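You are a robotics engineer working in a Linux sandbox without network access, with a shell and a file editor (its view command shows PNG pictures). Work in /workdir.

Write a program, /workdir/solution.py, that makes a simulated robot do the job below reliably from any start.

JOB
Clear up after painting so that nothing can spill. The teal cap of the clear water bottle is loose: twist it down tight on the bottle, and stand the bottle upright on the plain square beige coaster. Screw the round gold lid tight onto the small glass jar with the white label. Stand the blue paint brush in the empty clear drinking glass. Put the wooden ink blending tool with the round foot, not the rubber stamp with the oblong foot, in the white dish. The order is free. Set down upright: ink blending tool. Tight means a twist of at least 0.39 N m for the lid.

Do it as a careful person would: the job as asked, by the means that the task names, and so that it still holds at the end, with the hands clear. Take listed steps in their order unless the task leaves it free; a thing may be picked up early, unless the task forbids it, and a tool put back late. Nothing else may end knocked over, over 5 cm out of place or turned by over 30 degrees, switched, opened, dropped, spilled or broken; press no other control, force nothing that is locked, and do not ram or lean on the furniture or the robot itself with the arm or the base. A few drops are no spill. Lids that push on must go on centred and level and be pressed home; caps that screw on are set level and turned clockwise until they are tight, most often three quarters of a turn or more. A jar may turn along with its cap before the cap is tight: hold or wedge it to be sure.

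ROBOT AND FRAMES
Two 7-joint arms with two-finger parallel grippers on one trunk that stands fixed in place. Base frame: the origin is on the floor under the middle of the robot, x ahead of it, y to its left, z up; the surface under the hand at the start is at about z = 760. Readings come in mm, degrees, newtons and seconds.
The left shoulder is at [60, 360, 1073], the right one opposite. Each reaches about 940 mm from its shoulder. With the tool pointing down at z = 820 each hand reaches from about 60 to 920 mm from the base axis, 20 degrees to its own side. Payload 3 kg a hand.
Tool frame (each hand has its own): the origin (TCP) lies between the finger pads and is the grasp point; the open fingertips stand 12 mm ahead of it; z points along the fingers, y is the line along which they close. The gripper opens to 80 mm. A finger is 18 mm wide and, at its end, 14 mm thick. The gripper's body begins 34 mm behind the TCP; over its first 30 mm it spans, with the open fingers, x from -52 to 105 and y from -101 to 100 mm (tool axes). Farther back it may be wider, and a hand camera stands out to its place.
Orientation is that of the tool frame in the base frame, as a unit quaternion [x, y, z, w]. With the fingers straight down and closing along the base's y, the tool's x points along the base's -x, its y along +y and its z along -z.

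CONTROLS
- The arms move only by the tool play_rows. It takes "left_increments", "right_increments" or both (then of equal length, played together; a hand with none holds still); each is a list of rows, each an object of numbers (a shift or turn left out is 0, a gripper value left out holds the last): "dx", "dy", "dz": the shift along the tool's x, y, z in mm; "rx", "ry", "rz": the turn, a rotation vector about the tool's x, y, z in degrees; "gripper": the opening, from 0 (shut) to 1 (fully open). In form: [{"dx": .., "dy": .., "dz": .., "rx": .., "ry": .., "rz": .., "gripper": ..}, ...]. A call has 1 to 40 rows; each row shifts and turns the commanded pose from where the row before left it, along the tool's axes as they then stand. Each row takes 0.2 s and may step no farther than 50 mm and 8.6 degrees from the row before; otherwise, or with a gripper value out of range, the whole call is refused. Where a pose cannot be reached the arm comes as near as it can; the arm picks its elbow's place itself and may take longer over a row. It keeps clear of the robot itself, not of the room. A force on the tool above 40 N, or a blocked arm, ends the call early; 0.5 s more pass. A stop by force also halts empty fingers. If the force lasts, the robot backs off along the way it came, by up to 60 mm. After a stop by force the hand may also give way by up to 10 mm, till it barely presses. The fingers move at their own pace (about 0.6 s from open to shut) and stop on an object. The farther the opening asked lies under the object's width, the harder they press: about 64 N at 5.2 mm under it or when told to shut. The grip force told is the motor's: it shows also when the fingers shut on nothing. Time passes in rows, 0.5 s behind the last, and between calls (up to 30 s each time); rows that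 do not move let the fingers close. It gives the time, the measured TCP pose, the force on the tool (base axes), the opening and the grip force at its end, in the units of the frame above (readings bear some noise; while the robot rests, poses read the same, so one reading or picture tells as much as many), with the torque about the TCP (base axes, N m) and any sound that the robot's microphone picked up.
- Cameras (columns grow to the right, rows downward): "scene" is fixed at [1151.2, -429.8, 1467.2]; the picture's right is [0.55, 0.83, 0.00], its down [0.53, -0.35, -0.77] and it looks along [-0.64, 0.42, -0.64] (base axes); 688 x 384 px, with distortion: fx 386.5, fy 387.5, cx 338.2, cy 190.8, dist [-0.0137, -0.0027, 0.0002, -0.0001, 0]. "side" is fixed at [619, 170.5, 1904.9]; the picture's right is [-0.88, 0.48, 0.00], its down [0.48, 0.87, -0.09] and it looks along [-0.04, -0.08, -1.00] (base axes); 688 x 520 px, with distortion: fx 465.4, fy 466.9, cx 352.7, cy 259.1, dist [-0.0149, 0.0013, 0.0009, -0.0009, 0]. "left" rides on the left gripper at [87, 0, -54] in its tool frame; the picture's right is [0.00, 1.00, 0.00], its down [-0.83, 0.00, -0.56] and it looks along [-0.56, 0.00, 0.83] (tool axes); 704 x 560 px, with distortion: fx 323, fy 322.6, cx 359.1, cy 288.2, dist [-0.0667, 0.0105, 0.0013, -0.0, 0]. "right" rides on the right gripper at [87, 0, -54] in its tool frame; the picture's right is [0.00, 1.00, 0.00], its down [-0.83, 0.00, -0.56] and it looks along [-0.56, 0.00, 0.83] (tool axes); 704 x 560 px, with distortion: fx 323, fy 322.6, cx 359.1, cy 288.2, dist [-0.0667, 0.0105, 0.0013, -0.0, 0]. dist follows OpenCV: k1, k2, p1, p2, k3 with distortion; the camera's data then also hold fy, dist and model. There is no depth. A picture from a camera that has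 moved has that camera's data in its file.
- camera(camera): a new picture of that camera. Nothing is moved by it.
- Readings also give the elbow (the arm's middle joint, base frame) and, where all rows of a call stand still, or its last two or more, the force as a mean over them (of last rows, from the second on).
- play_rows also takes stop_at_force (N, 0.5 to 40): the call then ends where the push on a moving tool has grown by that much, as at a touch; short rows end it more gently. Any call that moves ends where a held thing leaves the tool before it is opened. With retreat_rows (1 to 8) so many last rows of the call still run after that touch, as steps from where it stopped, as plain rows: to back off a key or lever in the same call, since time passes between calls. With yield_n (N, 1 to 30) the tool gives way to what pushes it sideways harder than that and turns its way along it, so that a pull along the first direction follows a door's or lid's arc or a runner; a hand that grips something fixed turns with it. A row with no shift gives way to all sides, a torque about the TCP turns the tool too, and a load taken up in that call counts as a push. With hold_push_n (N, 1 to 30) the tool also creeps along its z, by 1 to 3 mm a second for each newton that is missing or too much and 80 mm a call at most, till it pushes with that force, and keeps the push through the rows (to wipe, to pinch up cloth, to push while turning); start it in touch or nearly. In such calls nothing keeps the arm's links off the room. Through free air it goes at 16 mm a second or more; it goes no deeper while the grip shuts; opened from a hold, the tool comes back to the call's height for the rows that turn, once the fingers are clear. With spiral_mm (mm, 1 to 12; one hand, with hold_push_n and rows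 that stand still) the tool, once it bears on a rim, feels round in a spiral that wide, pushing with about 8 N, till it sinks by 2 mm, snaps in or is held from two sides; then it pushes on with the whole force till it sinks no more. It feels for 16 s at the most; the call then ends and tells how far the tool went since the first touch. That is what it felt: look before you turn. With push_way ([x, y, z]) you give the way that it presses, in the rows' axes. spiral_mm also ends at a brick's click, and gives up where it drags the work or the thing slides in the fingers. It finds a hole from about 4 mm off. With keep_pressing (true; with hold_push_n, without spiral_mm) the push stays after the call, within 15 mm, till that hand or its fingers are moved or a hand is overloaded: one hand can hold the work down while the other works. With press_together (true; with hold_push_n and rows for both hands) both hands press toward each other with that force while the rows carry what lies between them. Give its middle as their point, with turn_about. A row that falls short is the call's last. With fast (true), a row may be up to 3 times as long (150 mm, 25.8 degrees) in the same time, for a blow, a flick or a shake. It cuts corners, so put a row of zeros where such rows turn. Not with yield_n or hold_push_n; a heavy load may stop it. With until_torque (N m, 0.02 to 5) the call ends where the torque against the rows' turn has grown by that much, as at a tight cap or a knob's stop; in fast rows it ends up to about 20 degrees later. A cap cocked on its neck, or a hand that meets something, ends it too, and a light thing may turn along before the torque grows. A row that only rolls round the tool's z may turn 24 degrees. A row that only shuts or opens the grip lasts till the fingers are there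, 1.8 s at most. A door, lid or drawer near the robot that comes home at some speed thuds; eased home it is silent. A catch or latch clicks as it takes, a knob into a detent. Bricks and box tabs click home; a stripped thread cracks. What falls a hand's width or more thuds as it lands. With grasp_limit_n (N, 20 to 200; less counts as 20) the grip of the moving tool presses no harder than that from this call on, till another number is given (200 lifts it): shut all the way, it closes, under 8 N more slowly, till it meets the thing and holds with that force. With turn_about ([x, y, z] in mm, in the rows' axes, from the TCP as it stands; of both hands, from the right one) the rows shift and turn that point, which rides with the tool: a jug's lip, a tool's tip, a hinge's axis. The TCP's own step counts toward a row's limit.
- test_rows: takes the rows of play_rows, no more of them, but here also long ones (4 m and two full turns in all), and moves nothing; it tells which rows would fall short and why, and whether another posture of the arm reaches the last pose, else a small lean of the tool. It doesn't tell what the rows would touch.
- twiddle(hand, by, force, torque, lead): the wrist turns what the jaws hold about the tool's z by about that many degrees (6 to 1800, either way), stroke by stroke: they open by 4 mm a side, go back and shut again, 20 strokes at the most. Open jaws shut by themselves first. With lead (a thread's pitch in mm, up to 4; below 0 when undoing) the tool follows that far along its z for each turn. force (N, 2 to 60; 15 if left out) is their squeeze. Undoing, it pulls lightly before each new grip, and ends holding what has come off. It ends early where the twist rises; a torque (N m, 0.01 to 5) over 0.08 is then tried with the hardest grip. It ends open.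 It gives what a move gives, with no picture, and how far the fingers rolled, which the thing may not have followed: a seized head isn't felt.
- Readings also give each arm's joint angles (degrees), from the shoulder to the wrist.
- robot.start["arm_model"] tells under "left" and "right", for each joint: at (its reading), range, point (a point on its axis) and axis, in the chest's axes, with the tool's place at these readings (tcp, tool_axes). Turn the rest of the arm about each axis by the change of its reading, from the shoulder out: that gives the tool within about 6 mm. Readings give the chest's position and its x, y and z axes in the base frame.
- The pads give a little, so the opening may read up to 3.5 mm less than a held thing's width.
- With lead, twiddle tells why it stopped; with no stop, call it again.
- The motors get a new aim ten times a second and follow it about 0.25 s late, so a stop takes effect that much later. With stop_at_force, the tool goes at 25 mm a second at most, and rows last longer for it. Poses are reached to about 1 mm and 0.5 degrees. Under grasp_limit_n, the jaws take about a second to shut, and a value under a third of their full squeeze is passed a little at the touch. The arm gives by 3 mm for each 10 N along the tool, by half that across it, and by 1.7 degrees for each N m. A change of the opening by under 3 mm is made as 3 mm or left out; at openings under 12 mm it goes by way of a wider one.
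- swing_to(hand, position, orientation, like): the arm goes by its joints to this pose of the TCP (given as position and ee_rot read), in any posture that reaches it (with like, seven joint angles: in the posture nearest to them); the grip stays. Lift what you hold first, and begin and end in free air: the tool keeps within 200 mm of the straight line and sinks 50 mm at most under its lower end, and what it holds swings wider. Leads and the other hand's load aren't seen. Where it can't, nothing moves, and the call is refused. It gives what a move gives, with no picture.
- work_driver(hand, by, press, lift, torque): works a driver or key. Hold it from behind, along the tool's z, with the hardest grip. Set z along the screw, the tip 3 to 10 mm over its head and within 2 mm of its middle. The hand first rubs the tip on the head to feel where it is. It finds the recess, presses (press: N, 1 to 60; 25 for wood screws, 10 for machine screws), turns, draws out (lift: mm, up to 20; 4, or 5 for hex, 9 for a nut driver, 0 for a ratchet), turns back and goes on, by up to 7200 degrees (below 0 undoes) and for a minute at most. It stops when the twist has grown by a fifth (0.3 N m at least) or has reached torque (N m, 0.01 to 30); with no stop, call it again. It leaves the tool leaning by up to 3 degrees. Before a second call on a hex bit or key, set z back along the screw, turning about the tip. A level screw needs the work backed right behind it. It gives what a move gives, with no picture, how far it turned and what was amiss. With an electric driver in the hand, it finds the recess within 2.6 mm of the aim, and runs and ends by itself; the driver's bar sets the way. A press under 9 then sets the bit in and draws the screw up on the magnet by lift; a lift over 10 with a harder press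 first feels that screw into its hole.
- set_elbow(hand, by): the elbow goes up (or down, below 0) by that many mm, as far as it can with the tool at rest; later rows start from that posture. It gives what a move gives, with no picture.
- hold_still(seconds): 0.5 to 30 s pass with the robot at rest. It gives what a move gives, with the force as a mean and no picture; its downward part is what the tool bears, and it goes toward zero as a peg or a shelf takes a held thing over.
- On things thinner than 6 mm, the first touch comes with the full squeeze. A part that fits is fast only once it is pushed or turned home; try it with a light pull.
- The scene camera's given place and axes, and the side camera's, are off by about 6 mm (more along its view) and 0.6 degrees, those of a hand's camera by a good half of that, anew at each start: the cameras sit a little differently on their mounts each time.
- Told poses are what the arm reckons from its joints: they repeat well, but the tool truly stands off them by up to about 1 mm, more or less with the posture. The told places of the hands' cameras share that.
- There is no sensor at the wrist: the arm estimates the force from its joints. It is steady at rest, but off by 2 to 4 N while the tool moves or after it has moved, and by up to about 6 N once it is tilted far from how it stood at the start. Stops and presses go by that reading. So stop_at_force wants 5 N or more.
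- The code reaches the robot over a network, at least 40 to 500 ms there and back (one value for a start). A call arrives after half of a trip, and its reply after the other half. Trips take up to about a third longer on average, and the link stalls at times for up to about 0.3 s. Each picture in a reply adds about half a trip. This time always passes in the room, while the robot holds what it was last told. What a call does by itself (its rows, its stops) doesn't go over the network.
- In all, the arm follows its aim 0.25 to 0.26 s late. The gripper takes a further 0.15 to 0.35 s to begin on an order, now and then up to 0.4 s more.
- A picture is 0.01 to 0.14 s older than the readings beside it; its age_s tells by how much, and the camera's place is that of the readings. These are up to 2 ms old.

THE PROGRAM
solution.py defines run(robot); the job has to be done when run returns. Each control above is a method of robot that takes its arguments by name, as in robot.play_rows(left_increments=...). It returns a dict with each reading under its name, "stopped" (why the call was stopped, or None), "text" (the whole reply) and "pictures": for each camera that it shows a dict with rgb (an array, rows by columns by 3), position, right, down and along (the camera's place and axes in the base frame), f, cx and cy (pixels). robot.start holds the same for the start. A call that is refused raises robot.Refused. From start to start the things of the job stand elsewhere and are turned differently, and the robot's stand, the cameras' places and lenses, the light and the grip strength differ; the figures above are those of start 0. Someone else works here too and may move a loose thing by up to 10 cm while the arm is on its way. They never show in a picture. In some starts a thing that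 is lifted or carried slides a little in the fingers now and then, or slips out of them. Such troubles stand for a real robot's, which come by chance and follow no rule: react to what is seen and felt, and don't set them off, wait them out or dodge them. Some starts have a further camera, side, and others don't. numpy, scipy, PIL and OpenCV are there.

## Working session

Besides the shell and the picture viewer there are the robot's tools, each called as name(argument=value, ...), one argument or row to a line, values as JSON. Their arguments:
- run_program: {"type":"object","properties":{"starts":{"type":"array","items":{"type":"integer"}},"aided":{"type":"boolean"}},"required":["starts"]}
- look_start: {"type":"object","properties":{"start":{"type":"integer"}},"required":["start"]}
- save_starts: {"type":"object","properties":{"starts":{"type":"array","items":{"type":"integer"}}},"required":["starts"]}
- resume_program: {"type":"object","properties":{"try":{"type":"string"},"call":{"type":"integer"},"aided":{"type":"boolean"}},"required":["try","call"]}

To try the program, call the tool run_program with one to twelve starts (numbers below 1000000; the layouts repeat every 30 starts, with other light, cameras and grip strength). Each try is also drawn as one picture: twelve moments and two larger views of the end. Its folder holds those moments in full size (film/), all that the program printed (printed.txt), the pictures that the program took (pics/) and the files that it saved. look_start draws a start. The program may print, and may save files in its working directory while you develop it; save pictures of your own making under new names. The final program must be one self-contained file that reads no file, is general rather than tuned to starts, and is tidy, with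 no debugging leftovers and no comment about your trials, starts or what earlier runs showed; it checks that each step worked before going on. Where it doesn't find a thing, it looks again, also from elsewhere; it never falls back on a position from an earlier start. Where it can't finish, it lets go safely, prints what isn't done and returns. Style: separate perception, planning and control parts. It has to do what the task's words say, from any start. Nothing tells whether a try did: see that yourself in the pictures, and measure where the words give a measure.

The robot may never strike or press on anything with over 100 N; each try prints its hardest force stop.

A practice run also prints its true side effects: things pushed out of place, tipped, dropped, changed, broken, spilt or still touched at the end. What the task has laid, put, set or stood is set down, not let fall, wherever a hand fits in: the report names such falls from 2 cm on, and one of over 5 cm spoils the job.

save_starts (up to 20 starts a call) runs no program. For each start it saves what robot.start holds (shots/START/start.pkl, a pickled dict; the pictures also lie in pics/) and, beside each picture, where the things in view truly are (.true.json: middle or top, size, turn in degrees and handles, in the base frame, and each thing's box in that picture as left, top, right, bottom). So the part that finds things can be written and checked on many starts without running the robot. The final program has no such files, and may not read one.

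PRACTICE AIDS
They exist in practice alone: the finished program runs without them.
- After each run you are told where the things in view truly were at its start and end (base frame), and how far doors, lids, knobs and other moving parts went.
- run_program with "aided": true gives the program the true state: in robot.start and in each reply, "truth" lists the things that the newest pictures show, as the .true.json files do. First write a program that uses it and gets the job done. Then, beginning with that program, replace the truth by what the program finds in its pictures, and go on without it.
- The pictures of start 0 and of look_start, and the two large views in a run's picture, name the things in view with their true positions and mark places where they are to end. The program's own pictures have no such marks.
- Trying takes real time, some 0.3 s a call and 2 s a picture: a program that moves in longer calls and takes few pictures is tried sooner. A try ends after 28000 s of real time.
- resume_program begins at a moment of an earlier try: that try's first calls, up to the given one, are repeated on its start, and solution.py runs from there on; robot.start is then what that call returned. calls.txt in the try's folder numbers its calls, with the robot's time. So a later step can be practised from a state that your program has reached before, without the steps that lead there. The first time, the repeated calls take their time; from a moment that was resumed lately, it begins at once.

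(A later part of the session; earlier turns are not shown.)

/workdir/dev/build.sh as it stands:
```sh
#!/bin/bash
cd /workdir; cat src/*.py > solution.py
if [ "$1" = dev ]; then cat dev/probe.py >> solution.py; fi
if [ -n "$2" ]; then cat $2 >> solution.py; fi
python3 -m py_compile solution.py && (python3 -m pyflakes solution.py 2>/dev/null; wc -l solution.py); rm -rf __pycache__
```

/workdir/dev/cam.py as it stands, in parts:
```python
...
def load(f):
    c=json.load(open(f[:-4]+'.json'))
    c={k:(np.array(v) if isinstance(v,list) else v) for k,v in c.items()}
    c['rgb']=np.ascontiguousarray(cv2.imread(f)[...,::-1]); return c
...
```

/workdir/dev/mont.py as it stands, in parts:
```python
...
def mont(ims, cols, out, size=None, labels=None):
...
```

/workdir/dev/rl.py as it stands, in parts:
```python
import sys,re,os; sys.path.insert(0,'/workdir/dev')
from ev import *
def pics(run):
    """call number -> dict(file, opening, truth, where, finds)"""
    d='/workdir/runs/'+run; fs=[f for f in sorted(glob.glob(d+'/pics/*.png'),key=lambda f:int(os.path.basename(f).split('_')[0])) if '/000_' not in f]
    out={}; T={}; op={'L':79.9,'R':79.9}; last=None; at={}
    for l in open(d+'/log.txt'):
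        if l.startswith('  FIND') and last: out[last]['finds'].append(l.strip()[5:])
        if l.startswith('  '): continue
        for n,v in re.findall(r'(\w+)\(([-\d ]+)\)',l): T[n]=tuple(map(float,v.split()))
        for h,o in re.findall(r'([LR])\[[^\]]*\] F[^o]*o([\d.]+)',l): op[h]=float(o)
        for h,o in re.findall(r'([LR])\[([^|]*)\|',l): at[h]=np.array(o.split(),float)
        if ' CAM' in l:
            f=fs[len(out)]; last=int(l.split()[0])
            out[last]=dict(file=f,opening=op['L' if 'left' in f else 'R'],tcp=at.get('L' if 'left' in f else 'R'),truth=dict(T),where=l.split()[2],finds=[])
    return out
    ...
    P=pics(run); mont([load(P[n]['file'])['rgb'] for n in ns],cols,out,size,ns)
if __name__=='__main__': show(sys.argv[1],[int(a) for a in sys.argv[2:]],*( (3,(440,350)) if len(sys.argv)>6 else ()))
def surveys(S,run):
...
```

resume_program(
  try="032_start227",
  call=96,
  aided=true,
)

```text
start 227: the program ran to its end; ended at 223 s after 1 calls; force stops 0; side effects: water bottle/cap is still touched; picture: runs/034_start227/film.png
truly, at the start (base frame, mm): water bottle middle [666.0, 12.0, 844.0], turned -124.0 degrees; chipboard blank middle [604.0, 125.0, 762.0], turned 10.0 degrees; clip jar middle [666.0, -354.0, 804.0], turned 48.0 degrees; paint brush middle [603.0, -115.0, 764.0], turned 5.0 degrees; water jar top [493.0, 238.0, 769.0], turned 166.0 degrees; ink blending tool middle [557.0, -12.0, 795.0], turned -180.0 degrees; sponge dish middle [527.0, 392.0, 776.0], turned -108.0 degrees; lid middle [666.0, 12.0, 926.0], turned -124.0 degrees; brush water glass middle [493.0, 238.0, 810.0], turned 166.0 degrees; ink pad lid middle [790.0, 220.0, 776.0], turned -90.0 degrees; ink pad lid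 middle [790.0, 110.0, 776.0], turned -90.0 degrees; ink pad middle [790.0, 220.0, 768.0], turned -90.0 degrees; ink pad middle [790.0, 110.0, 768.0], turned -90.0 degrees; lid middle [570.0, -220.0, 767.0], turned -90.0 degrees; rubber stamp middle [790.0, 10.0, 792.0], turned -90.0 degrees; sponge middle [745.0, 395.0, 776.0]
truly, at the end (base frame, mm): water bottle middle [605.0, 124.0, 848.0], turned -136.0 degrees; chipboard blank middle [604.0, 125.0, 762.0], turned 10.0 degrees; clip jar middle [666.0, -354.0, 804.0], turned 48.0 degrees; paint brush middle [603.0, -115.0, 764.0], turned 5.0 degrees; water jar top [493.0, 238.0, 769.0], turned 166.0 degrees; ink blending tool middle [526.0, 392.0, 799.0], turned -179.0 degrees; sponge dish middle [527.0, 392.0, 776.0], turned -108.0 degrees; lid middle [605.0, 124.0, 928.0], turned -46.0 degrees; brush water glass middle [493.0, 238.0, 810.0], turned 166.0 degrees; ink pad lid middle [790.0, 110.0, 776.0], turned -90.0 degrees; ink pad middle [790.0, 110.0, 768.0], turned -90.0 degrees; ink pad lid middle [790.0, 220.0, 776.0], turned -90.0 degrees; rubber stamp middle [790.0, 10.0, 792.0], turned -90.0 degrees; ink pad middle [790.0, 220.0, 768.0], turned -90.0 degrees; sponge middle [745.0, 395.0, 776.0]; day planner pad middle [915.0, 50.0, 764.0], turned -90.0 degrees
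truly, parts that move: label print button slides from 0 (shut) to 2 (open) mm: -0 at the start, -0 to -0 on the way, -0 at the end; spray bottle trigger turns from 0 (shut) to 20 (open) degrees: -0 at the start, -0 to -0 on the way, -0 at the end; top desk drawer slides from 0 (shut) to 400 (open) mm: 0 at the start, 0 to 0 on the way, 0 at the end
time_s: 222.2
left_position: [602.5, 124.9, 932.2]
left_ee_rot: [0.0, 1.0, -0.002, 0.002]
left_ft_force: [-0.8, 1.0, -1.0]
left_wrist_torque: [-0.06, -0.21, -0.01]
left_opening: 30.3
left_grasp_force: 61.8
left_joint angles: [1.6, 18.5, 22.6, 117.5, -9.7, 45.4, 30.0]
left_elbow: [231.1, 323.0, 1349.0]
right_position: [330.7, -599.0, 1120.5]
right_ee_rot: [-0.001, 1.0, -0.002, -0.001]
right_ft_force: [-1.7, 1.0, -0.7]
right_wrist_torque: [-0.08, -0.27, -0.03]
right_opening: 56.4
right_grasp_force: 0.1
right_joint angles: [-17.5, -38.0, -20.0, 144.7, -13.1, 72.0, -29.6]
right_elbow: [-76.2, -346.9, 1370.0]
left joints allow a turn about the tool's z of: [270.0, -90.0]
chest position: [-0.2, 0.1, 1072.9]
chest axes: [[1.0, 0.0, 0.0], [0.0, 1.0, 0.0], [0.0, 0.0, 1.0]]
stopped in row 12 (left hand): the force on the tool changed by as much as was asked; the commanded pose now lies on the row's line, as far along as the tool got
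[{'name': 'water bottle', 'centre': [605.0, 124.0, 848.0], 'size': [56.0, 56.0, 168.0], 'yaw': -136.0, 'tilt': 1, 'foot_top_z': [764.0, 932.0]}, {'name': 'lid', 'centre': [605.0, 125.0, 928.0], 'size': [32.0, 32.0, 16.0], 'yaw': -46.0, 'tilt': 1, 'foot_top_z': [919.0, 936.0]}]
```

```bash
cd /workdir; dev/build.sh
```

```text
1721 solution.py
```

```bash
cd /workdir; cat > solution.py <<'E'
def run(robot):
    def show(tag):
        o = robot.camera(camera="left")
        print(tag, o["left_position"], o["left_opening"], o["left_ft_force"], [(t["centre"], t["tilt"]) for t in o["truth"] if "bottle" in t["name"] and "centre" in t])
    show("start")
    robot.play_rows(left_increments=[{"gripper": 35.3 / 80}, {}, {"gripper": 56 / 80}]); show("opened")
    robot.play_rows(left_increments=[{"dz": -d} for d in (6, 12, 12, 5)]); show("up")
    robot.play_rows(left_increments=[{"dz": -d} for d in (11, 22, 11)]); show("rise")
E
```

```text
(no output)
```

resume_program(
  try="032_start227",
  call=96,
  aided=true,
)

```text
start 227: the program crashed; ended at 223 s after 1 calls; force stops 0; side effects: water bottle/cap is still touched; picture: runs/035_start227/film.png
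truly, at the start (base frame, mm): water bottle middle [666.0, 12.0, 844.0], turned -124.0 degrees; chipboard blank middle [604.0, 125.0, 762.0], turned 10.0 degrees; clip jar middle [666.0, -354.0, 804.0], turned 48.0 degrees; paint brush middle [603.0, -115.0, 764.0], turned 5.0 degrees; water jar top [493.0, 238.0, 769.0], turned 166.0 degrees; ink blending tool middle [557.0, -12.0, 795.0], turned -180.0 degrees; sponge dish middle [527.0, 392.0, 776.0], turned -108.0 degrees; lid middle [666.0, 12.0, 926.0], turned -124.0 degrees; brush water glass middle [493.0, 238.0, 810.0], turned 166.0 degrees; ink pad lid middle [790.0, 220.0, 776.0], turned -90.0 degrees; ink pad lid middle [790.0, 110.0, 776.0], turned -90.0 degrees; ink pad middle [790.0, 220.0, 768.0], turned -90.0 degrees; ink pad middle [790.0, 110.0, 768.0], turned -90.0 degrees; lid middle [570.0, -220.0, 767.0], turned -90.0 degrees; rubber stamp middle [790.0, 10.0, 792.0], turned -90.0 degrees; sponge middle [745.0, 395.0, 776.0]
truly, at the end (base frame, mm): water bottle middle [605.0, 124.0, 848.0], turned -136.0 degrees; chipboard blank middle [604.0, 125.0, 762.0], turned 10.0 degrees; clip jar middle [666.0, -354.0, 804.0], turned 48.0 degrees; paint brush middle [603.0, -115.0, 764.0], turned 5.0 degrees; water jar top [493.0, 238.0, 769.0], turned 166.0 degrees; ink blending tool middle [526.0, 392.0, 799.0], turned -179.0 degrees; sponge dish middle [527.0, 392.0, 776.0], turned -108.0 degrees; lid middle [605.0, 124.0, 928.0], turned -46.0 degrees; brush water glass middle [493.0, 238.0, 810.0], turned 166.0 degrees; ink pad lid middle [790.0, 110.0, 776.0], turned -90.0 degrees; ink pad middle [790.0, 110.0, 768.0], turned -90.0 degrees; ink pad lid middle [790.0, 220.0, 776.0], turned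 -90.0 degrees; rubber stamp middle [790.0, 10.0, 792.0], turned -90.0 degrees; ink pad middle [790.0, 220.0, 768.0], turned -90.0 degrees; sponge middle [745.0, 395.0, 776.0]; day planner pad middle [915.0, 50.0, 764.0], turned -90.0 degrees
Traceback (most recent call last):
  File "solution.py", line 5, in run
    show("start")
    ~~~~^^^^^^^^^
  File "solution.py", line 4, in show
    print(tag, o["left_position"], o["left_opening"], o["left_ft_force"], [(t["centre"], t["tilt"]) for t in o["truth"] if "bottle" in t["name"] and "centre" in t])
               ~^^^^^^^^^^^^^^^^^
KeyError: 'left_position'
```

resume_program(
  try="032_start227",
  call=97,
  aided=true,
)

```text
start 227: the program crashed; ended at 225 s after 1 calls; force stops 0; side effects: none; picture: runs/036_start227/film.png
truly, at the start (base frame, mm): water bottle middle [666.0, 12.0, 844.0], turned -124.0 degrees; chipboard blank middle [604.0, 125.0, 762.0], turned 10.0 degrees; clip jar middle [666.0, -354.0, 804.0], turned 48.0 degrees; paint brush middle [603.0, -115.0, 764.0], turned 5.0 degrees; water jar top [493.0, 238.0, 769.0], turned 166.0 degrees; ink blending tool middle [557.0, -12.0, 795.0], turned -180.0 degrees; sponge dish middle [527.0, 392.0, 776.0], turned -108.0 degrees; lid middle [666.0, 12.0, 926.0], turned -124.0 degrees; brush water glass middle [493.0, 238.0, 810.0], turned 166.0 degrees; ink pad lid middle [790.0, 220.0, 776.0], turned -90.0 degrees; ink pad lid middle [790.0, 110.0, 776.0], turned -90.0 degrees; ink pad middle [790.0, 220.0, 768.0], turned -90.0 degrees; ink pad middle [790.0, 110.0, 768.0], turned -90.0 degrees; lid middle [570.0, -220.0, 767.0], turned -90.0 degrees; rubber stamp middle [790.0, 10.0, 792.0], turned -90.0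 degrees; sponge middle [745.0, 395.0, 776.0]
truly, at the end (base frame, mm): water bottle middle [606.0, 115.0, 848.0], turned -136.0 degrees; chipboard blank middle [604.0, 125.0, 762.0], turned 10.0 degrees; clip jar middle [666.0, -354.0, 804.0], turned 48.0 degrees; paint brush middle [603.0, -115.0, 764.0], turned 5.0 degrees; water jar top [493.0, 238.0, 769.0], turned 166.0 degrees; ink blending tool middle [526.0, 392.0, 799.0], turned -179.0 degrees; sponge dish middle [527.0, 392.0, 776.0], turned -108.0 degrees; lid middle [606.0, 115.0, 927.0], turned -46.0 degrees; brush water glass middle [493.0, 238.0, 810.0], turned 166.0 degrees; ink pad lid middle [790.0, 110.0, 776.0], turned -90.0 degrees; ink pad middle [790.0, 110.0, 768.0], turned -90.0 degrees; ink pad lid middle [790.0, 220.0, 776.0], turned -90.0 degrees; ink pad middle [790.0, 220.0, 768.0], turned -90.0 degrees; rubber stamp middle [790.0, 10.0, 792.0], turned -90.0 degrees; sponge middle [745.0, 395.0, 776.0]; day planner pad middle [915.0, 50.0, 764.0], turned -90.0 degrees
Traceback (most recent call last):
  File "solution.py", line 5, in run
    show("start")
    ~~~~^^^^^^^^^
  File "solution.py", line 4, in show
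    print(tag, o["left_position"], o["left_opening"], o["left_ft_force"], [(t["centre"], t["tilt"]) for t in o["truth"] if "bottle" in t["name"] and "centre" in t])
               ~^^^^^^^^^^^^^^^^^
KeyError: 'left_position'
```

```bash
cd /workdir; dev/build.sh
```

```text
1721 solution.py
```

```bash
cd /workdir; cat > solution.py <<'E'
def run(robot):
    def go(tag, rows):
        r = robot.play_rows(left_increments=rows)
        o = robot.camera(camera="left")
        print(tag, r["left_position"], r["left_opening"], r["left_ft_force"], [(t["centre"], t["tilt"]) for t in o["truth"] if "bottle" in t["name"] and "centre" in t])
    go("still", [{}, {}])
    go("eased", [{"gripper": 35.3 / 80}, {}])
    go("opened", [{"gripper": 56 / 80}])
    go("up", [{"dz": -d} for d in (6, 12, 12, 5)])
E
```

```text
(no output)
```

resume_program(
  try="032_start227",
  call=96,
  aided=true,
)

```text
start 227: the program ran to its end; ended at 230 s after 8 calls; force stops 0; side effects: none; picture: runs/037_start227/film.png
truly, at the start (base frame, mm): water bottle middle [666.0, 12.0, 844.0], turned -124.0 degrees; chipboard blank middle [604.0, 125.0, 762.0], turned 10.0 degrees; clip jar middle [666.0, -354.0, 804.0], turned 48.0 degrees; paint brush middle [603.0, -115.0, 764.0], turned 5.0 degrees; water jar top [493.0, 238.0, 769.0], turned 166.0 degrees; ink blending tool middle [557.0, -12.0, 795.0], turned -180.0 degrees; sponge dish middle [527.0, 392.0, 776.0], turned -108.0 degrees; lid middle [666.0, 12.0, 926.0], turned -124.0 degrees; brush water glass middle [493.0, 238.0, 810.0], turned 166.0 degrees; ink pad lid middle [790.0, 220.0, 776.0], turned -90.0 degrees; ink pad lid middle [790.0, 110.0, 776.0], turned -90.0 degrees; ink pad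 middle [790.0, 220.0, 768.0], turned -90.0 degrees; ink pad middle [790.0, 110.0, 768.0], turned -90.0 degrees; lid middle [570.0, -220.0, 767.0], turned -90.0 degrees; rubber stamp middle [790.0, 10.0, 792.0], turned -90.0 degrees; sponge middle [745.0, 395.0, 776.0]
truly, at the end (base frame, mm): water bottle middle [604.0, 130.0, 848.0], turned -137.0 degrees; chipboard blank middle [604.0, 125.0, 762.0], turned 10.0 degrees; clip jar middle [666.0, -354.0, 804.0], turned 48.0 degrees; paint brush middle [603.0, -115.0, 764.0], turned 5.0 degrees; water jar top [493.0, 238.0, 769.0], turned 166.0 degrees; ink blending tool middle [526.0, 392.0, 799.0], turned -179.0 degrees; sponge dish middle [527.0, 392.0, 776.0], turned -108.0 degrees; lid middle [604.0, 130.0, 927.0], turned -47.0 degrees; brush water glass middle [493.0, 238.0, 810.0], turned 166.0 degrees; ink pad lid middle [790.0, 110.0, 776.0], turned -90.0 degrees; ink pad middle [790.0, 110.0, 768.0], turned -90.0 degrees; ink pad lid middle [790.0, 220.0, 776.0], turned -90.0 degrees; rubber stamp middle [790.0, 10.0, 792.0], turned -90.0 degrees; ink pad middle [790.0, 220.0, 768.0], turned -90.0 degrees; sponge middle [745.0, 395.0, 776.0]; day planner pad middle [915.0, 50.0, 764.0], turned -90.0 degrees
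still [602.6, 124.8, 932.2] 30.3 [-0.8, 1.0, -1.1] [([606.0, 124.0, 848.0], 1)]
eased [601.8, 125.5, 932.3] 35.4 [-0.6, 0.8, 1.6] [([604.0, 128.0, 848.0], 1)]
opened [601.9, 125.6, 932.2] 56.4 [-0.5, 0.5, 1.4] [([604.0, 130.0, 848.0], 0)]
up [601.6, 124.6, 967.0] 56.4 [0.8, 0.7, 0.2] [([604.0, 130.0, 848.0], 0)]
```

```bash
cd /workdir; dev/build.sh
```

```text
1721 solution.py
```

```bash
cd /workdir; dev/build.sh; cmp solution.py dev/solution_v032.py && echo ok
```

```text
1721 solution.py
ok
```

run_program(
  starts=[229,230,231,232,233,234,235,236,237,238],
)

```text
start 229: the program ran to its end; ended at 551 s after 244 calls; force stops 0; side effects: none; picture: runs/038_start229/film.png
truly, at the start (base frame, mm): water bottle middle [730.0, 7.0, 844.0], turned -58.0 degrees; chipboard blank middle [578.0, 31.0, 762.0], turned 26.0 degrees; clip jar middle [538.0, -264.0, 804.0], turned -118.0 degrees; paint brush middle [748.0, -319.0, 764.0], turned 108.0 degrees; water jar top [709.0, -118.0, 769.0], turned -80.0 degrees; ink blending tool middle [574.0, -54.0, 795.0], turned 5.0 degrees; sponge dish middle [661.0, 473.0, 776.0], turned -170.0 degrees; lid middle [730.0, 7.0, 926.0], turned -59.0 degrees; lid middle [620.0, -270.0, 767.0], turned -90.0 degrees; sponge middle [795.0, 345.0, 776.0]; ink pad lid middle [840.0, 170.0, 776.0], turned -90.0 degrees; ink pad middle [840.0, 170.0, 768.0], turned -90.0 degrees; ink pad lid middle [840.0, 60.0, 776.0], turned -90.0 degrees; ink pad middle [840.0, 60.0, 768.0], turned -90.0 degrees
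truly, at the end (base frame, mm): water bottle middle [578.0, 33.0, 848.0], turned -60.0 degrees; chipboard blank middle [578.0, 31.0, 762.0], turned 26.0 degrees; clip jar middle [562.0, -313.0, 804.0], turned -126.0 degrees; paint brush middle [715.0, -94.0, 857.0], turned -99.0 degrees; water jar top [709.0, -118.0, 769.0], turned -80.0 degrees; ink blending tool middle [661.0, 473.0, 799.0], turned 12.0 degrees; sponge dish middle [661.0, 473.0, 776.0], turned -170.0 degrees; lid middle [578.0, 33.0, 927.0], turned 30.0 degrees; brush water glass middle [709.0, -118.0, 810.0], turned -80.0 degrees; lid middle [562.0, -313.0, 844.0], turned 8.0 degrees; sponge middle [795.0, 345.0, 776.0]; rubber stamp middle [840.0, -40.0, 792.0], turned -90.0 degrees; label print button middle [912.0, 440.0, 822.0], slid to -0.0 (shut 0.0, open 2.0); ink pad lid middle [840.0, 60.0, 776.0], turned -90.0 degrees; ink pad middle [840.0, 60.0, 768.0], turned -90.0 degrees
truly, parts that move: label print button slides from 0 (shut) to 2 (open) mm: -0 at the start, -0 to -0 on the way, -0 at the end; spray bottle trigger turns from 0 (shut) to 20 (open) degrees: -0 at the start, -0 to -0 on the way, -0 at the end; hutch drawer slides from 0 (shut) to 164 (open) mm: 0 at the start, 0 to 0 on the way, 0 at the end
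Looking again, because a move was stopped: stopped in row 21 (left hand): the held thing left the tool; the commanded pose is now the measured one.
The cap of the bottle took a twist of 1.22 N m.
Looking again, because something is in the hand's way.
The cap of the closed jar took a twist of 1.45 N m.
The job is done.

start 230: the program ran to its end; ended at 551 s after 233 calls; force stops 0; side effects: none; picture: runs/038_start230/film.png
truly, at the start (base frame, mm): water bottle middle [662.0, 6.0, 844.0], turned -16.0 degrees; chipboard blank middle [589.0, 190.0, 762.0], turned -8.0 degrees; clip jar middle [575.0, -352.0, 804.0], turned 16.0 degrees; paint brush middle [711.0, -302.0, 764.0], turned -117.0 degrees; water jar top [744.0, 190.0, 769.0], turned -46.0 degrees; ink blending tool middle [713.0, -141.0, 795.0], turned -82.0 degrees; sponge dish middle [617.0, 352.0, 776.0], turned -106.0 degrees; lid middle [662.0, 6.0, 926.0], turned -16.0 degrees; lid middle [620.0, -270.0, 767.0], turned -90.0 degrees; brush water glass middle [744.0, 190.0, 810.0], turned -46.0 degrees
truly, at the end (base frame, mm): water bottle middle [591.0, 190.0, 848.0], turned -20.0 degrees; chipboard blank middle [589.0, 190.0, 762.0], turned -8.0 degrees; clip jar middle [566.0, -426.0, 804.0], turned 7.0 degrees; paint brush middle [750.0, 214.0, 857.0], turned -107.0 degrees; water jar top [744.0, 190.0, 769.0], turned -46.0 degrees; ink blending tool middle [615.0, 352.0, 799.0], turned -84.0 degrees; sponge dish middle [617.0, 352.0, 776.0], turned -106.0 degrees; lid middle [591.0, 190.0, 927.0], turned 70.0 degrees; sponge middle [795.0, 345.0, 776.0]; rubber stamp middle [840.0, -40.0, 792.0], turned -90.0 degrees; label print button middle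 [912.0, 440.0, 822.0], slid to -0.0 (shut 0.0, open 2.0); brush water glass middle [744.0, 190.0, 810.0], turned -46.0 degrees; ink pad lid middle [840.0, 60.0, 776.0], turned -90.0 degrees; ink pad middle [840.0, 60.0, 768.0], turned -90.0 degrees
truly, parts that move: label print button slides from 0 (shut) to 2 (open) mm: -0 at the start, -0 to -0 on the way, -0 at the end; stapler arm turns from 0 (shut) to 9 (open) degrees: -0 at the start, -0 to -0 on the way, -0 at the end
The cap of the bottle took a twist of 1.26 N m.
The cap of the closed jar took a twist of 1.42 N m.
The job is done.

start 231: the program ran to its end; ended at 625 s after 264 calls; force stops 0; side effects: none; picture: runs/038_start231/film.png
truly, at the start (base frame, mm): water bottle middle [719.0, 61.0, 844.0], turned 171.0 degrees; chipboard blank middle [593.0, 65.0, 762.0], turned 106.0 degrees; clip jar middle [633.0, -48.0, 804.0], turned 155.0 degrees; paint brush middle [611.0, -329.0, 764.0], turned 46.0 degrees; water jar top [662.0, 184.0, 769.0], turned 24.0 degrees; ink blending tool middle [665.0, -170.0, 795.0], turned -9.0 degrees; sponge dish middle [603.0, 412.0, 776.0], turned -49.0 degrees; lid middle [719.0, 61.0, 926.0], turned 171.0 degrees; brush water glass middle [662.0, 184.0, 810.0], turned 24.0 degrees; lid middle [570.0, -170.0, 767.0], turned -90.0 degrees; ink pad lid middle [790.0, 160.0, 776.0], turned -90.0 degrees; ink pad middle [790.0, 160.0, 768.0], turned -90.0 degrees; ink pad lid middle [790.0, 270.0, 776.0], turned -90.0 degrees; rubber stamp middle [790.0, 60.0, 792.0], turned -90.0 degrees; ink pad middle [790.0, 270.0, 768.0], turned -90.0 degrees; sponge middle [745.0, 445.0, 776.0]
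truly, at the end (base frame, mm): water bottle middle [596.0, 63.0, 848.0], turned 165.0 degrees; chipboard blank middle [593.0, 65.0, 762.0], turned 106.0 degrees; clip jar middle [636.0, -43.0, 804.0], turned 140.0 degrees; paint brush middle [686.0, 178.0, 857.0], turned 159.0 degrees; water jar top [662.0, 184.0, 769.0], turned 24.0 degrees; ink blending tool middle [601.0, 413.0, 799.0], turned -7.0 degrees; sponge dish middle [603.0, 412.0, 776.0], turned -49.0 degrees; lid middle [596.0, 63.0, 927.0], turned -105.0 degrees; lid middle [636.0, -43.0, 844.0], turned 132.0 degrees; sponge middle [745.0, 445.0, 776.0]; label print button middle [862.0, 540.0, 822.0], slid to -0.0 (shut 0.0, open 2.0); rubber stamp middle [790.0, 60.0, 792.0], turned -90.0 degrees; brush water glass middle [662.0, 184.0, 810.0], turned 24.0 degrees; ink pad lid middle [790.0, 270.0, 776.0], turned -90.0 degrees; label printer middle [868.0, 540.0, 790.0], turned -90.0 degrees; ink pad lid middle [790.0, 160.0, 776.0], turned -90.0 degrees
truly, parts that move: label print button slides from 0 (shut) to 2 (open) mm: -0 at the start, -0 to -0 on the way, -0 at the end
The cap of the bottle took a twist of 1.35 N m.
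The cap of the closed jar took a twist of 1.20 N m.
Looking again, because a move was stopped: stopped in row 6 (right hand): the held thing left the tool; the commanded pose is now the measured one.
The job is done.

start 232: the program ran to its end; ended at 460 s after 201 calls; force stops 0; side effects: none; picture: runs/038_start232/film.png
truly, at the start (base frame, mm): water bottle middle [519.0, 54.0, 844.0], turned 87.0 degrees; chipboard blank middle [525.0, 152.0, 762.0], turned 93.0 degrees; clip jar middle [596.0, -148.0, 804.0], turned 5.0 degrees; paint brush middle [701.0, -69.0, 764.0], turned -100.0 degrees; water jar top [675.0, 202.0, 769.0], turned 141.0 degrees; ink blending tool middle [469.0, -215.0, 795.0], turned -177.0 degrees; sponge dish middle [515.0, 338.0, 776.0], turned 109.0 degrees; lid middle [519.0, 54.0, 926.0], turned 87.0 degrees; lid middle [570.0, -220.0, 767.0], turned -90.0 degrees; brush water glass middle [675.0, 202.0, 810.0], turned 141.0 degrees; ink pad lid middle [790.0, 220.0, 776.0], turned -90.0 degrees; ink pad middle [790.0, 220.0, 768.0], turned -90.0 degrees; sponge middle [745.0, 395.0, 776.0]; ink pad lid middle [790.0, 110.0, 776.0], turned -90.0 degrees
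truly, at the end (base frame, mm): water bottle middle [526.0, 152.0, 848.0], turned 79.0 degrees; chipboard blank middle [525.0, 152.0, 762.0], turned 93.0 degrees; clip jar middle [597.0, -147.0, 804.0], turned -2.0 degrees; paint brush middle [674.0, 177.0, 856.0], turned 90.0 degrees; ink blending tool middle [513.0, 337.0, 799.0], turned -177.0 degrees; sponge dish middle [515.0, 338.0, 776.0], turned 109.0 degrees; lid middle [526.0, 152.0, 927.0], turned 169.0 degrees; lid middle [597.0, -147.0, 844.0], turned 162.0 degrees; sponge middle [745.0, 395.0, 776.0]; label print button middle [862.0, 490.0, 822.0], slid to -0.0 (shut 0.0, open 2.0); rubber stamp middle [790.0, 10.0, 792.0], turned -90.0 degrees; brush water glass middle [675.0, 202.0, 810.0], turned 141.0 degrees; ink pad lid middle [790.0, 110.0, 776.0], turned -90.0 degrees; ink pad middle [790.0, 110.0, 768.0], turned -90.0 degrees; label printer middle [868.0, 490.0, 790.0], turned -90.0 degrees; chipboard divider middle [865.0, -134.0, 761.0], turned -88.0 degrees
truly, parts that move: label print button slides from 0 (shut) to 2 (open) mm: -0 at the start, -0 to -0 on the way, -0 at the end; top desk drawer slides from 0 (shut) to 400 (open) mm: 0 at the start, 0 to 0 on the way, 0 at the end
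The cap of the bottle took a twist of 1.31 N m.
The cap of the closed jar took a twist of 1.16 N m.
The job is done.

start 233: the program ran to its end; ended at 446 s after 201 calls; force stops 0; side effects: none; picture: runs/038_start233/film.png
truly, at the start (base frame, mm): water bottle middle [573.0, 40.0, 844.0], turned -97.0 degrees; chipboard blank middle [598.0, 138.0, 762.0], turned 5.0 degrees; clip jar middle [435.0, -134.0, 804.0], turned -150.0 degrees; paint brush middle [583.0, -236.0, 764.0], turned -102.0 degrees; water jar top [626.0, 266.0, 769.0], turned 104.0 degrees; ink blending tool middle [447.0, 91.0, 795.0], turned 79.0 degrees; sponge dish middle [485.0, 382.0, 776.0], turned -60.0 degrees; lid middle [573.0, 40.0, 926.0], turned -97.0 degrees; lid middle [520.0, -170.0, 767.0], turned -90.0 degrees; brush water glass middle [626.0, 266.0, 810.0], turned 104.0 degrees; chipboard divider middle [815.0, -194.0, 761.0], turned -90.0 degrees; chipboard divider middle [815.0, -84.0, 761.0], turned -88.0 degrees; chipboard divider middle [815.0, -304.0, 761.0], turned -92.0 degrees; rubber stamp middle [740.0, 60.0, 792.0], turned -90.0 degrees; tape dispenser middle [1040.0, -200.0, 1048.0], turned -10.0 degrees; washi tape roll middle [750.0, -420.0, 767.0], turned -90.0 degrees
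truly, at the end (base frame, mm): water bottle middle [600.0, 139.0, 848.0], turned -106.0 degrees; chipboard blank middle [598.0, 138.0, 762.0], turned 5.0 degrees; clip jar middle [434.0, -132.0, 804.0], turned -151.0 degrees; paint brush middle [604.0, 254.0, 857.0], turned 25.0 degrees; water jar top [626.0, 266.0, 769.0], turned 104.0 degrees; ink blending tool middle [483.0, 381.0, 799.0], turned 79.0 degrees; sponge dish middle [485.0, 382.0, 776.0], turned -60.0 degrees; lid middle [600.0, 139.0, 927.0], turned -16.0 degrees; lid middle [434.0, -132.0, 844.0], turned 90.0 degrees; sponge middle [695.0, 445.0, 776.0]; label print button middle [812.0, 540.0, 822.0], slid to -0.0 (shut 0.0, open 2.0); rubber stamp middle [740.0, 60.0, 792.0], turned -90.0 degrees; brush water glass middle [626.0, 266.0, 810.0], turned 104.0 degrees; spray bottle trigger middle [975.0, 576.0, 985.0], turned to -0.0 degrees (shut 0.0, open 20.0); label printer middle [818.0, 540.0, 790.0], turned -90.0 degrees; chipboard divider middle [815.0, -84.0, 761.0], turned -88.0 degrees
truly, parts that move: label print button slides from 0 (shut) to 2 (open) mm: -0 at the start, -0 to -0 on the way, -0 at the end; spray bottle trigger turns from 0 (shut) to 20 (open) degrees: -0 at the start, -0 to -0 on the way, -0 at the end; top desk drawer slides from 0 (shut) to 400 (open) mm: 0 at the start, 0 to 0 on the way, 0 at the end
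The cap of the bottle took a twist of 1.19 N m.
The cap of the closed jar took a twist of 1.33 N m.
The job is done.

start 234: the program ran to its end; ended at 670 s after 266 calls; force stops 0; side effects: none; picture: runs/038_start234/film.png
truly, at the start (base frame, mm): water bottle middle [646.0, -54.0, 844.0], turned 20.0 degrees; chipboard blank middle [550.0, 95.0, 762.0], turned -74.0 degrees; clip jar middle [750.0, -224.0, 804.0], turned 111.0 degrees; paint brush middle [726.0, -420.0, 764.0], turned -178.0 degrees; water jar top [753.0, 167.0, 769.0], turned 174.0 degrees; ink blending tool middle [540.0, -340.0, 795.0], turned 20.0 degrees; sponge dish middle [624.0, 226.0, 776.0], turned 170.0 degrees; lid middle [646.0, -54.0, 926.0], turned 20.0 degrees; lid middle [620.0, -270.0, 767.0], turned -90.0 degrees; brush water glass middle [753.0, 167.0, 810.0], turned 174.0 degrees
truly, at the end (base frame, mm): water bottle middle [552.0, 94.0, 848.0], turned 7.0 degrees; chipboard blank middle [550.0, 95.0, 762.0], turned -74.0 degrees; clip jar middle [751.0, -222.0, 804.0], turned 104.0 degrees; paint brush middle [761.0, 191.0, 857.0], turned -102.0 degrees; water jar top [753.0, 167.0, 769.0], turned 174.0 degrees; ink blending tool middle [622.0, 225.0, 799.0], turned 20.0 degrees; sponge dish middle [624.0, 226.0, 776.0], turned 170.0 degrees; lid middle [552.0, 94.0, 927.0], turned 97.0 degrees; lid middle [751.0, -222.0, 844.0], turned 100.0 degrees; sponge middle [795.0, 345.0, 776.0]; rubber stamp middle [840.0, -40.0, 792.0], turned -90.0 degrees; brush water glass middle [753.0, 167.0, 810.0], turned 174.0 degrees; label print button middle [912.0, 440.0, 822.0], slid to -0.0 (shut 0.0, open 2.0); ink pad lid middle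 [840.0, 60.0, 776.0], turned -90.0 degrees; ink pad middle [840.0, 60.0, 768.0], turned -90.0 degrees
truly, parts that move: label print button slides from 0 (shut) to 2 (open) mm: -0 at the start, -0 to -0 on the way, -0 at the end; hutch drawer slides from 0 (shut) to 164 (open) mm: 0 at the start, 0 to 0 on the way, 0 at the end
The cap of the bottle took a twist of 1.11 N m.
Looking again, because a pose was not reached.
The cap of the closed jar took a twist of 1.29 N m.
The job is done.

start 235: the program ran to its end; ended at 584 s after 247 calls; force stops 0; side effects: none; picture: runs/038_start235/film.png
truly, at the start (base frame, mm): water bottle middle [688.0, -167.0, 844.0], turned -151.0 degrees; chipboard blank middle [485.0, 52.0, 762.0], turned -179.0 degrees; clip jar middle [571.0, -60.0, 804.0], turned 66.0 degrees; paint brush middle [643.0, -398.0, 764.0], turned 60.0 degrees; water jar top [639.0, 253.0, 769.0], turned -148.0 degrees; ink blending tool middle [649.0, 31.0, 795.0], turned -113.0 degrees; sponge dish middle [464.0, 283.0, 776.0], turned 103.0 degrees; lid middle [688.0, -167.0, 926.0], turned -151.0 degrees; lid middle [520.0, -220.0, 767.0], turned -90.0 degrees; brush water glass middle [639.0, 253.0, 810.0], turned -148.0 degrees; ink pad lid middle [740.0, 220.0, 776.0], turned -90.0 degrees; ink pad middle [740.0, 220.0, 768.0], turned -90.0 degrees; ink pad lid middle [740.0, 110.0, 776.0], turned -90.0 degrees; ink pad middle [740.0, 110.0, 768.0], turned -90.0 degrees; sponge middle [695.0, 395.0, 776.0]; rubber stamp middle [740.0, 10.0, 792.0], turned -90.0 degrees
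truly, at the end (base frame, mm): water bottle middle [487.0, 51.0, 848.0], turned -154.0 degrees; chipboard blank middle [485.0, 52.0, 762.0], turned -179.0 degrees; clip jar middle [572.0, -57.0, 804.0], turned 53.0 degrees; paint brush middle [664.0, 255.0, 857.0], turned 179.0 degrees; water jar top [639.0, 253.0, 769.0], turned -148.0 degrees; ink blending tool middle [462.0, 283.0, 799.0], turned -113.0 degrees; sponge dish middle [464.0, 283.0, 776.0], turned 103.0 degrees; lid middle [487.0, 51.0, 927.0], turned -64.0 degrees; lid middle [572.0, -57.0, 844.0], turned 104.0 degrees; label print button middle [812.0, 490.0, 822.0], slid to -0.0 (shut 0.0, open 2.0); sponge middle [695.0, 395.0, 776.0]; rubber stamp middle [740.0, 10.0, 792.0], turned -90.0 degrees; spray bottle trigger middle [975.0, 526.0, 985.0], turned to -0.0 degrees (shut 0.0, open 20.0); brush water glass middle [639.0, 253.0, 810.0], turned -148.0 degrees; ink pad lid middle [740.0, 110.0, 776.0], turned -90.0 degrees; label printer middle [818.0, 490.0, 790.0], turned -90.0 degrees
truly, parts that move: label print button slides from 0 (shut) to 2 (open) mm: -0 at the start, -0 to -0 on the way, -0 at the end; spray bottle trigger turns from 0 (shut) to 20 (open) degrees: -0 at the start, -0 to -0 on the way, -0 at the end; top desk drawer slides from 0 (shut) to 400 (open) mm: 0 at the start, 0 to 0 on the way, 0 at the end; stapler arm turns from 0 (shut) to 9 (open) degrees: -0 at the start, -0 to -0 on the way, -0 at the end; hutch drawer slides from 0 (shut) to 164 (open) mm: 0 at the start, 0 to 0 on the way, 0 at the end
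The cap of the bottle took a twist of 1.21 N m.
The cap of the closed jar took a twist of 1.14 N m.
The job is done.

start 236: the program ran to its end; ended at 586 s after 221 calls; force stops 0; side effects: none; picture: runs/038_start236/film.png
truly, at the start (base frame, mm): water bottle middle [654.0, 7.0, 844.0], turned -142.0 degrees; chipboard blank middle [467.0, 10.0, 762.0], turned -133.0 degrees; clip jar middle [612.0, -141.0, 804.0], turned 17.0 degrees; paint brush middle [616.0, -340.0, 764.0], turned 171.0 degrees; water jar top [452.0, 192.0, 769.0], turned -49.0 degrees; ink blending tool middle [427.0, -169.0, 795.0], turned 48.0 degrees; sponge dish middle [472.0, 333.0, 776.0], turned -12.0 degrees; lid middle [654.0, 7.0, 926.0], turned -142.0 degrees; brush water glass middle [452.0, 192.0, 810.0], turned -49.0 degrees; lid middle [520.0, -270.0, 767.0], turned -90.0 degrees; ink pad lid middle [740.0, 170.0, 776.0], turned -90.0 degrees; sponge middle [695.0, 345.0, 776.0]; ink pad middle [740.0, 170.0, 768.0], turned -90.0 degrees; ink pad lid middle [740.0, 60.0, 776.0], turned -90.0 degrees; ink pad middle [740.0, 60.0, 768.0], turned -90.0 degrees; washi tape roll middle [750.0, -520.0, 767.0], turned -90.0 degrees
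truly, at the end (base frame, mm): water bottle middle [466.0, 10.0, 848.0], turned -156.0 degrees; chipboard blank middle [467.0, 10.0, 762.0], turned -133.0 degrees; clip jar middle [613.0, -138.0, 804.0], turned 13.0 degrees; paint brush middle [441.0, 214.0, 857.0], turned -59.0 degrees; water jar top [452.0, 192.0, 769.0], turned -49.0 degrees; ink blending tool middle [471.0, 333.0, 799.0], turned 48.0 degrees; sponge dish middle [472.0, 333.0, 776.0], turned -12.0 degrees; lid middle [466.0, 10.0, 927.0], turned -66.0 degrees; lid middle [613.0, -138.0, 844.0], turned 152.0 degrees; label print button middle [812.0, 440.0, 822.0], slid to -0.0 (shut 0.0, open 2.0); rubber stamp middle [740.0, -40.0, 792.0], turned -90.0 degrees; spray bottle trigger middle [975.0, 476.0, 985.0], turned to -0.0 degrees (shut 0.0, open 20.0); sponge middle [695.0, 345.0, 776.0]; ink pad lid middle [740.0, 60.0, 776.0], turned -90.0 degrees; ink pad middle [740.0, 60.0, 768.0], turned -90.0 degrees; label printer middle [818.0, 440.0, 790.0], turned -90.0 degrees
truly, parts that move: label print button slides from 0 (shut) to 2 (open) mm: -0 at the start, -0 to -0 on the way, -0 at the end; spray bottle trigger turns from 0 (shut) to 20 (open) degrees: -0 at the start, -0 to -0 on the way, -0 at the end; top desk drawer slides from 0 (shut) to 400 (open) mm: 0 at the start, 0 to 0 on the way, 0 at the end; stapler arm turns from 0 (shut) to 9 (open) degrees: -0 at the start, -0 to -0 on the way, -0 at the end; hutch drawer slides from 0 (shut) to 164 (open) mm: 0 at the start, 0 to 0 on the way, 0 at the end
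The cap of the bottle took a twist of 0.95 N m.
The cap of the closed jar took a twist of 0.89 N m.
The job is done.

start 237: the program ran to its end; ended at 479 s after 204 calls; force stops 0; side effects: none; picture: runs/038_start237/film.png
truly, at the start (base frame, mm): water bottle middle [494.0, -110.0, 844.0], turned 52.0 degrees; chipboard blank middle [638.0, -32.0, 762.0], turned 133.0 degrees; clip jar middle [592.0, -297.0, 804.0], turned -47.0 degrees; paint brush middle [753.0, -62.0, 764.0], turned 88.0 degrees; water jar top [540.0, 202.0, 769.0], turned 111.0 degrees; ink blending tool middle [670.0, -213.0, 795.0], turned 9.0 degrees; sponge dish middle [572.0, 413.0, 776.0], turned -19.0 degrees; lid middle [494.0, -110.0, 926.0], turned 52.0 degrees; brush water glass middle [540.0, 202.0, 810.0], turned 111.0 degrees; lid middle [570.0, -220.0, 767.0], turned -90.0 degrees; ink pad lid middle [790.0, 220.0, 776.0], turned -90.0 degrees; ink pad lid middle [790.0, 110.0, 776.0], turned -90.0 degrees; ink pad middle [790.0, 220.0, 768.0], turned -90.0 degrees; ink pad middle [790.0, 110.0, 768.0], turned -90.0 degrees; rubber stamp middle [790.0, 10.0, 792.0], turned -90.0 degrees; sponge middle [745.0, 395.0, 776.0]
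truly, at the end (base frame, mm): water bottle middle [639.0, -32.0, 848.0], turned 47.0 degrees; chipboard blank middle [638.0, -32.0, 762.0], turned 133.0 degrees; clip jar middle [593.0, -296.0, 804.0], turned -55.0 degrees; paint brush middle [558.0, 184.0, 856.0], turned 137.0 degrees; water jar top [540.0, 202.0, 769.0], turned 111.0 degrees; ink blending tool middle [572.0, 414.0, 799.0], turned 9.0 degrees; sponge dish middle [572.0, 413.0, 776.0], turned -19.0 degrees; lid middle [639.0, -32.0, 927.0], turned 137.0 degrees; sponge middle [745.0, 395.0, 776.0]; lid middle [593.0, -296.0, 844.0], turned 117.0 degrees; label print button middle [862.0, 490.0, 822.0], slid to -0.0 (shut 0.0, open 2.0); rubber stamp middle [790.0, 10.0, 792.0], turned -90.0 degrees; ink pad lid middle [790.0, 110.0, 776.0], turned -90.0 degrees; brush water glass middle [540.0, 202.0, 810.0], turned 111.0 degrees; ink pad middle [790.0, 110.0, 768.0], turned -90.0 degrees; label printer middle [868.0, 490.0, 790.0], turned -90.0 degrees
truly, parts that move: label print button slides from 0 (shut) to 2 (open) mm: -0 at the start, -0 to -0 on the way, -0 at the end; stapler arm turns from 0 (shut) to 9 (open) degrees: -0 at the start, -0 to -0 on the way, -0 at the end
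The cap of the bottle took a twist of 1.31 N m.
The cap of the closed jar took a twist of 1.41 N m.
The job is done.

start 238: the program ran to its end; ended at 520 s after 231 calls; force stops 0; side effects: none; picture: runs/038_start238/film.png
truly, at the start (base frame, mm): water bottle middle [576.0, -98.0, 844.0], turned -67.0 degrees; chipboard blank middle [587.0, 94.0, 762.0], turned 173.0 degrees; clip jar middle [677.0, -64.0, 804.0], turned 109.0 degrees; paint brush middle [773.0, -312.0, 764.0], turned -68.0 degrees; water jar top [731.0, 78.0, 769.0], turned 157.0 degrees; ink blending tool middle [534.0, -20.0, 795.0], turned -132.0 degrees; sponge dish middle [668.0, 375.0, 776.0], turned 20.0 degrees; lid middle [576.0, -98.0, 926.0], turned -67.0 degrees; lid middle [620.0, -220.0, 767.0], turned -90.0 degrees; brush water glass middle [731.0, 78.0, 810.0], turned 157.0 degrees; ink pad lid middle [840.0, 220.0, 776.0], turned -90.0 degrees; ink pad lid middle [840.0, 110.0, 776.0], turned -90.0 degrees; ink pad middle [840.0, 220.0, 768.0], turned -90.0 degrees; ink pad middle [840.0, 110.0, 768.0], turned -90.0 degrees; rubber stamp middle [840.0, 10.0, 792.0], turned -90.0 degrees; sponge middle [795.0, 395.0, 776.0]
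truly, at the end (base frame, mm): water bottle middle [589.0, 95.0, 848.0], turned -76.0 degrees; chipboard blank middle [587.0, 94.0, 762.0], turned 173.0 degrees; clip jar middle [679.0, -61.0, 804.0], turned 96.0 degrees; paint brush middle [734.0, 103.0, 857.0], turned -91.0 degrees; water jar top [731.0, 78.0, 769.0], turned 157.0 degrees; ink blending tool middle [665.0, 376.0, 799.0], turned -132.0 degrees; sponge dish middle [668.0, 375.0, 776.0], turned 20.0 degrees; lid middle [589.0, 95.0, 927.0], turned 14.0 degrees; lid middle [679.0, -61.0, 844.0], turned 98.0 degrees; brush water glass middle [731.0, 78.0, 810.0], turned 157.0 degrees; sponge middle [795.0, 395.0, 776.0]; rubber stamp middle [840.0, 10.0, 792.0], turned -90.0 degrees; label print button middle [912.0, 490.0, 822.0], slid to -0.0 (shut 0.0, open 2.0); ink pad lid middle [840.0, 110.0, 776.0], turned -90.0 degrees; ink pad middle [840.0, 110.0, 768.0], turned -90.0 degrees
truly, parts that move: label print button slides from 0 (shut) to 2 (open) mm: -0 at the start, -0 to -0 on the way, -0 at the end
The cap of the bottle took a twist of 1.30 N m.
The cap of the closed jar took a twist of 1.47 N m.
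The job is done.
```

```bash
cd /workdir; cat > dev/cl.py <<'E'
"""montage of the close looks (non-survey pictures) of runs: cl.py RUN from to [RUN from to]"""
import sys,json; sys.path.insert(0,'/workdir/dev')
from rl import *
def close(run):
    fs=[f for f in sorted(glob.glob('/workdir/runs/'+run+'/pics/*.png')) if '/000_' not in f]
    def sv(f):
        c=load(f); return abs(c['position'][2]-1199)<12 and abs(c['position'][0]-560)<14
    return [f for f in fs if not sv(f)]
if __name__=='__main__':
    a=sys.argv[1:]; sel=[]
    for r,i,j in zip(a[::3],a[1::3],a[2::3]):
        fs=close(r); print(r,[os.path.basename(f)[:-4] for f in fs]); sel+=fs[int(i):int(j)]
    mont([load(f)['rgb'] for f in sel],4,'/tmp/a.png',(400,318),[f.split('start')[1].replace('/pics','')[:-4] for f in sel])
E
python3 dev/cl.py 038_start229 8 16 038_start230 7 15
```

```text
038_start229 ['018_left', '047_left', '055_left', '078_left', '092_left', '099_right', '128_left', '135_left', '156_right', '175_right', '182_right', '183_right', '196_right', '203_left', '258_right', '266_right']
038_start230 ['018_left', '028_left', '052_left', '066_right', '073_left', '104_left', '111_left', '134_right', '141_right', '142_right', '145_right', '146_right', '161_right', '175_left', '182_right', '223_right', '249_right', '257_right']
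```

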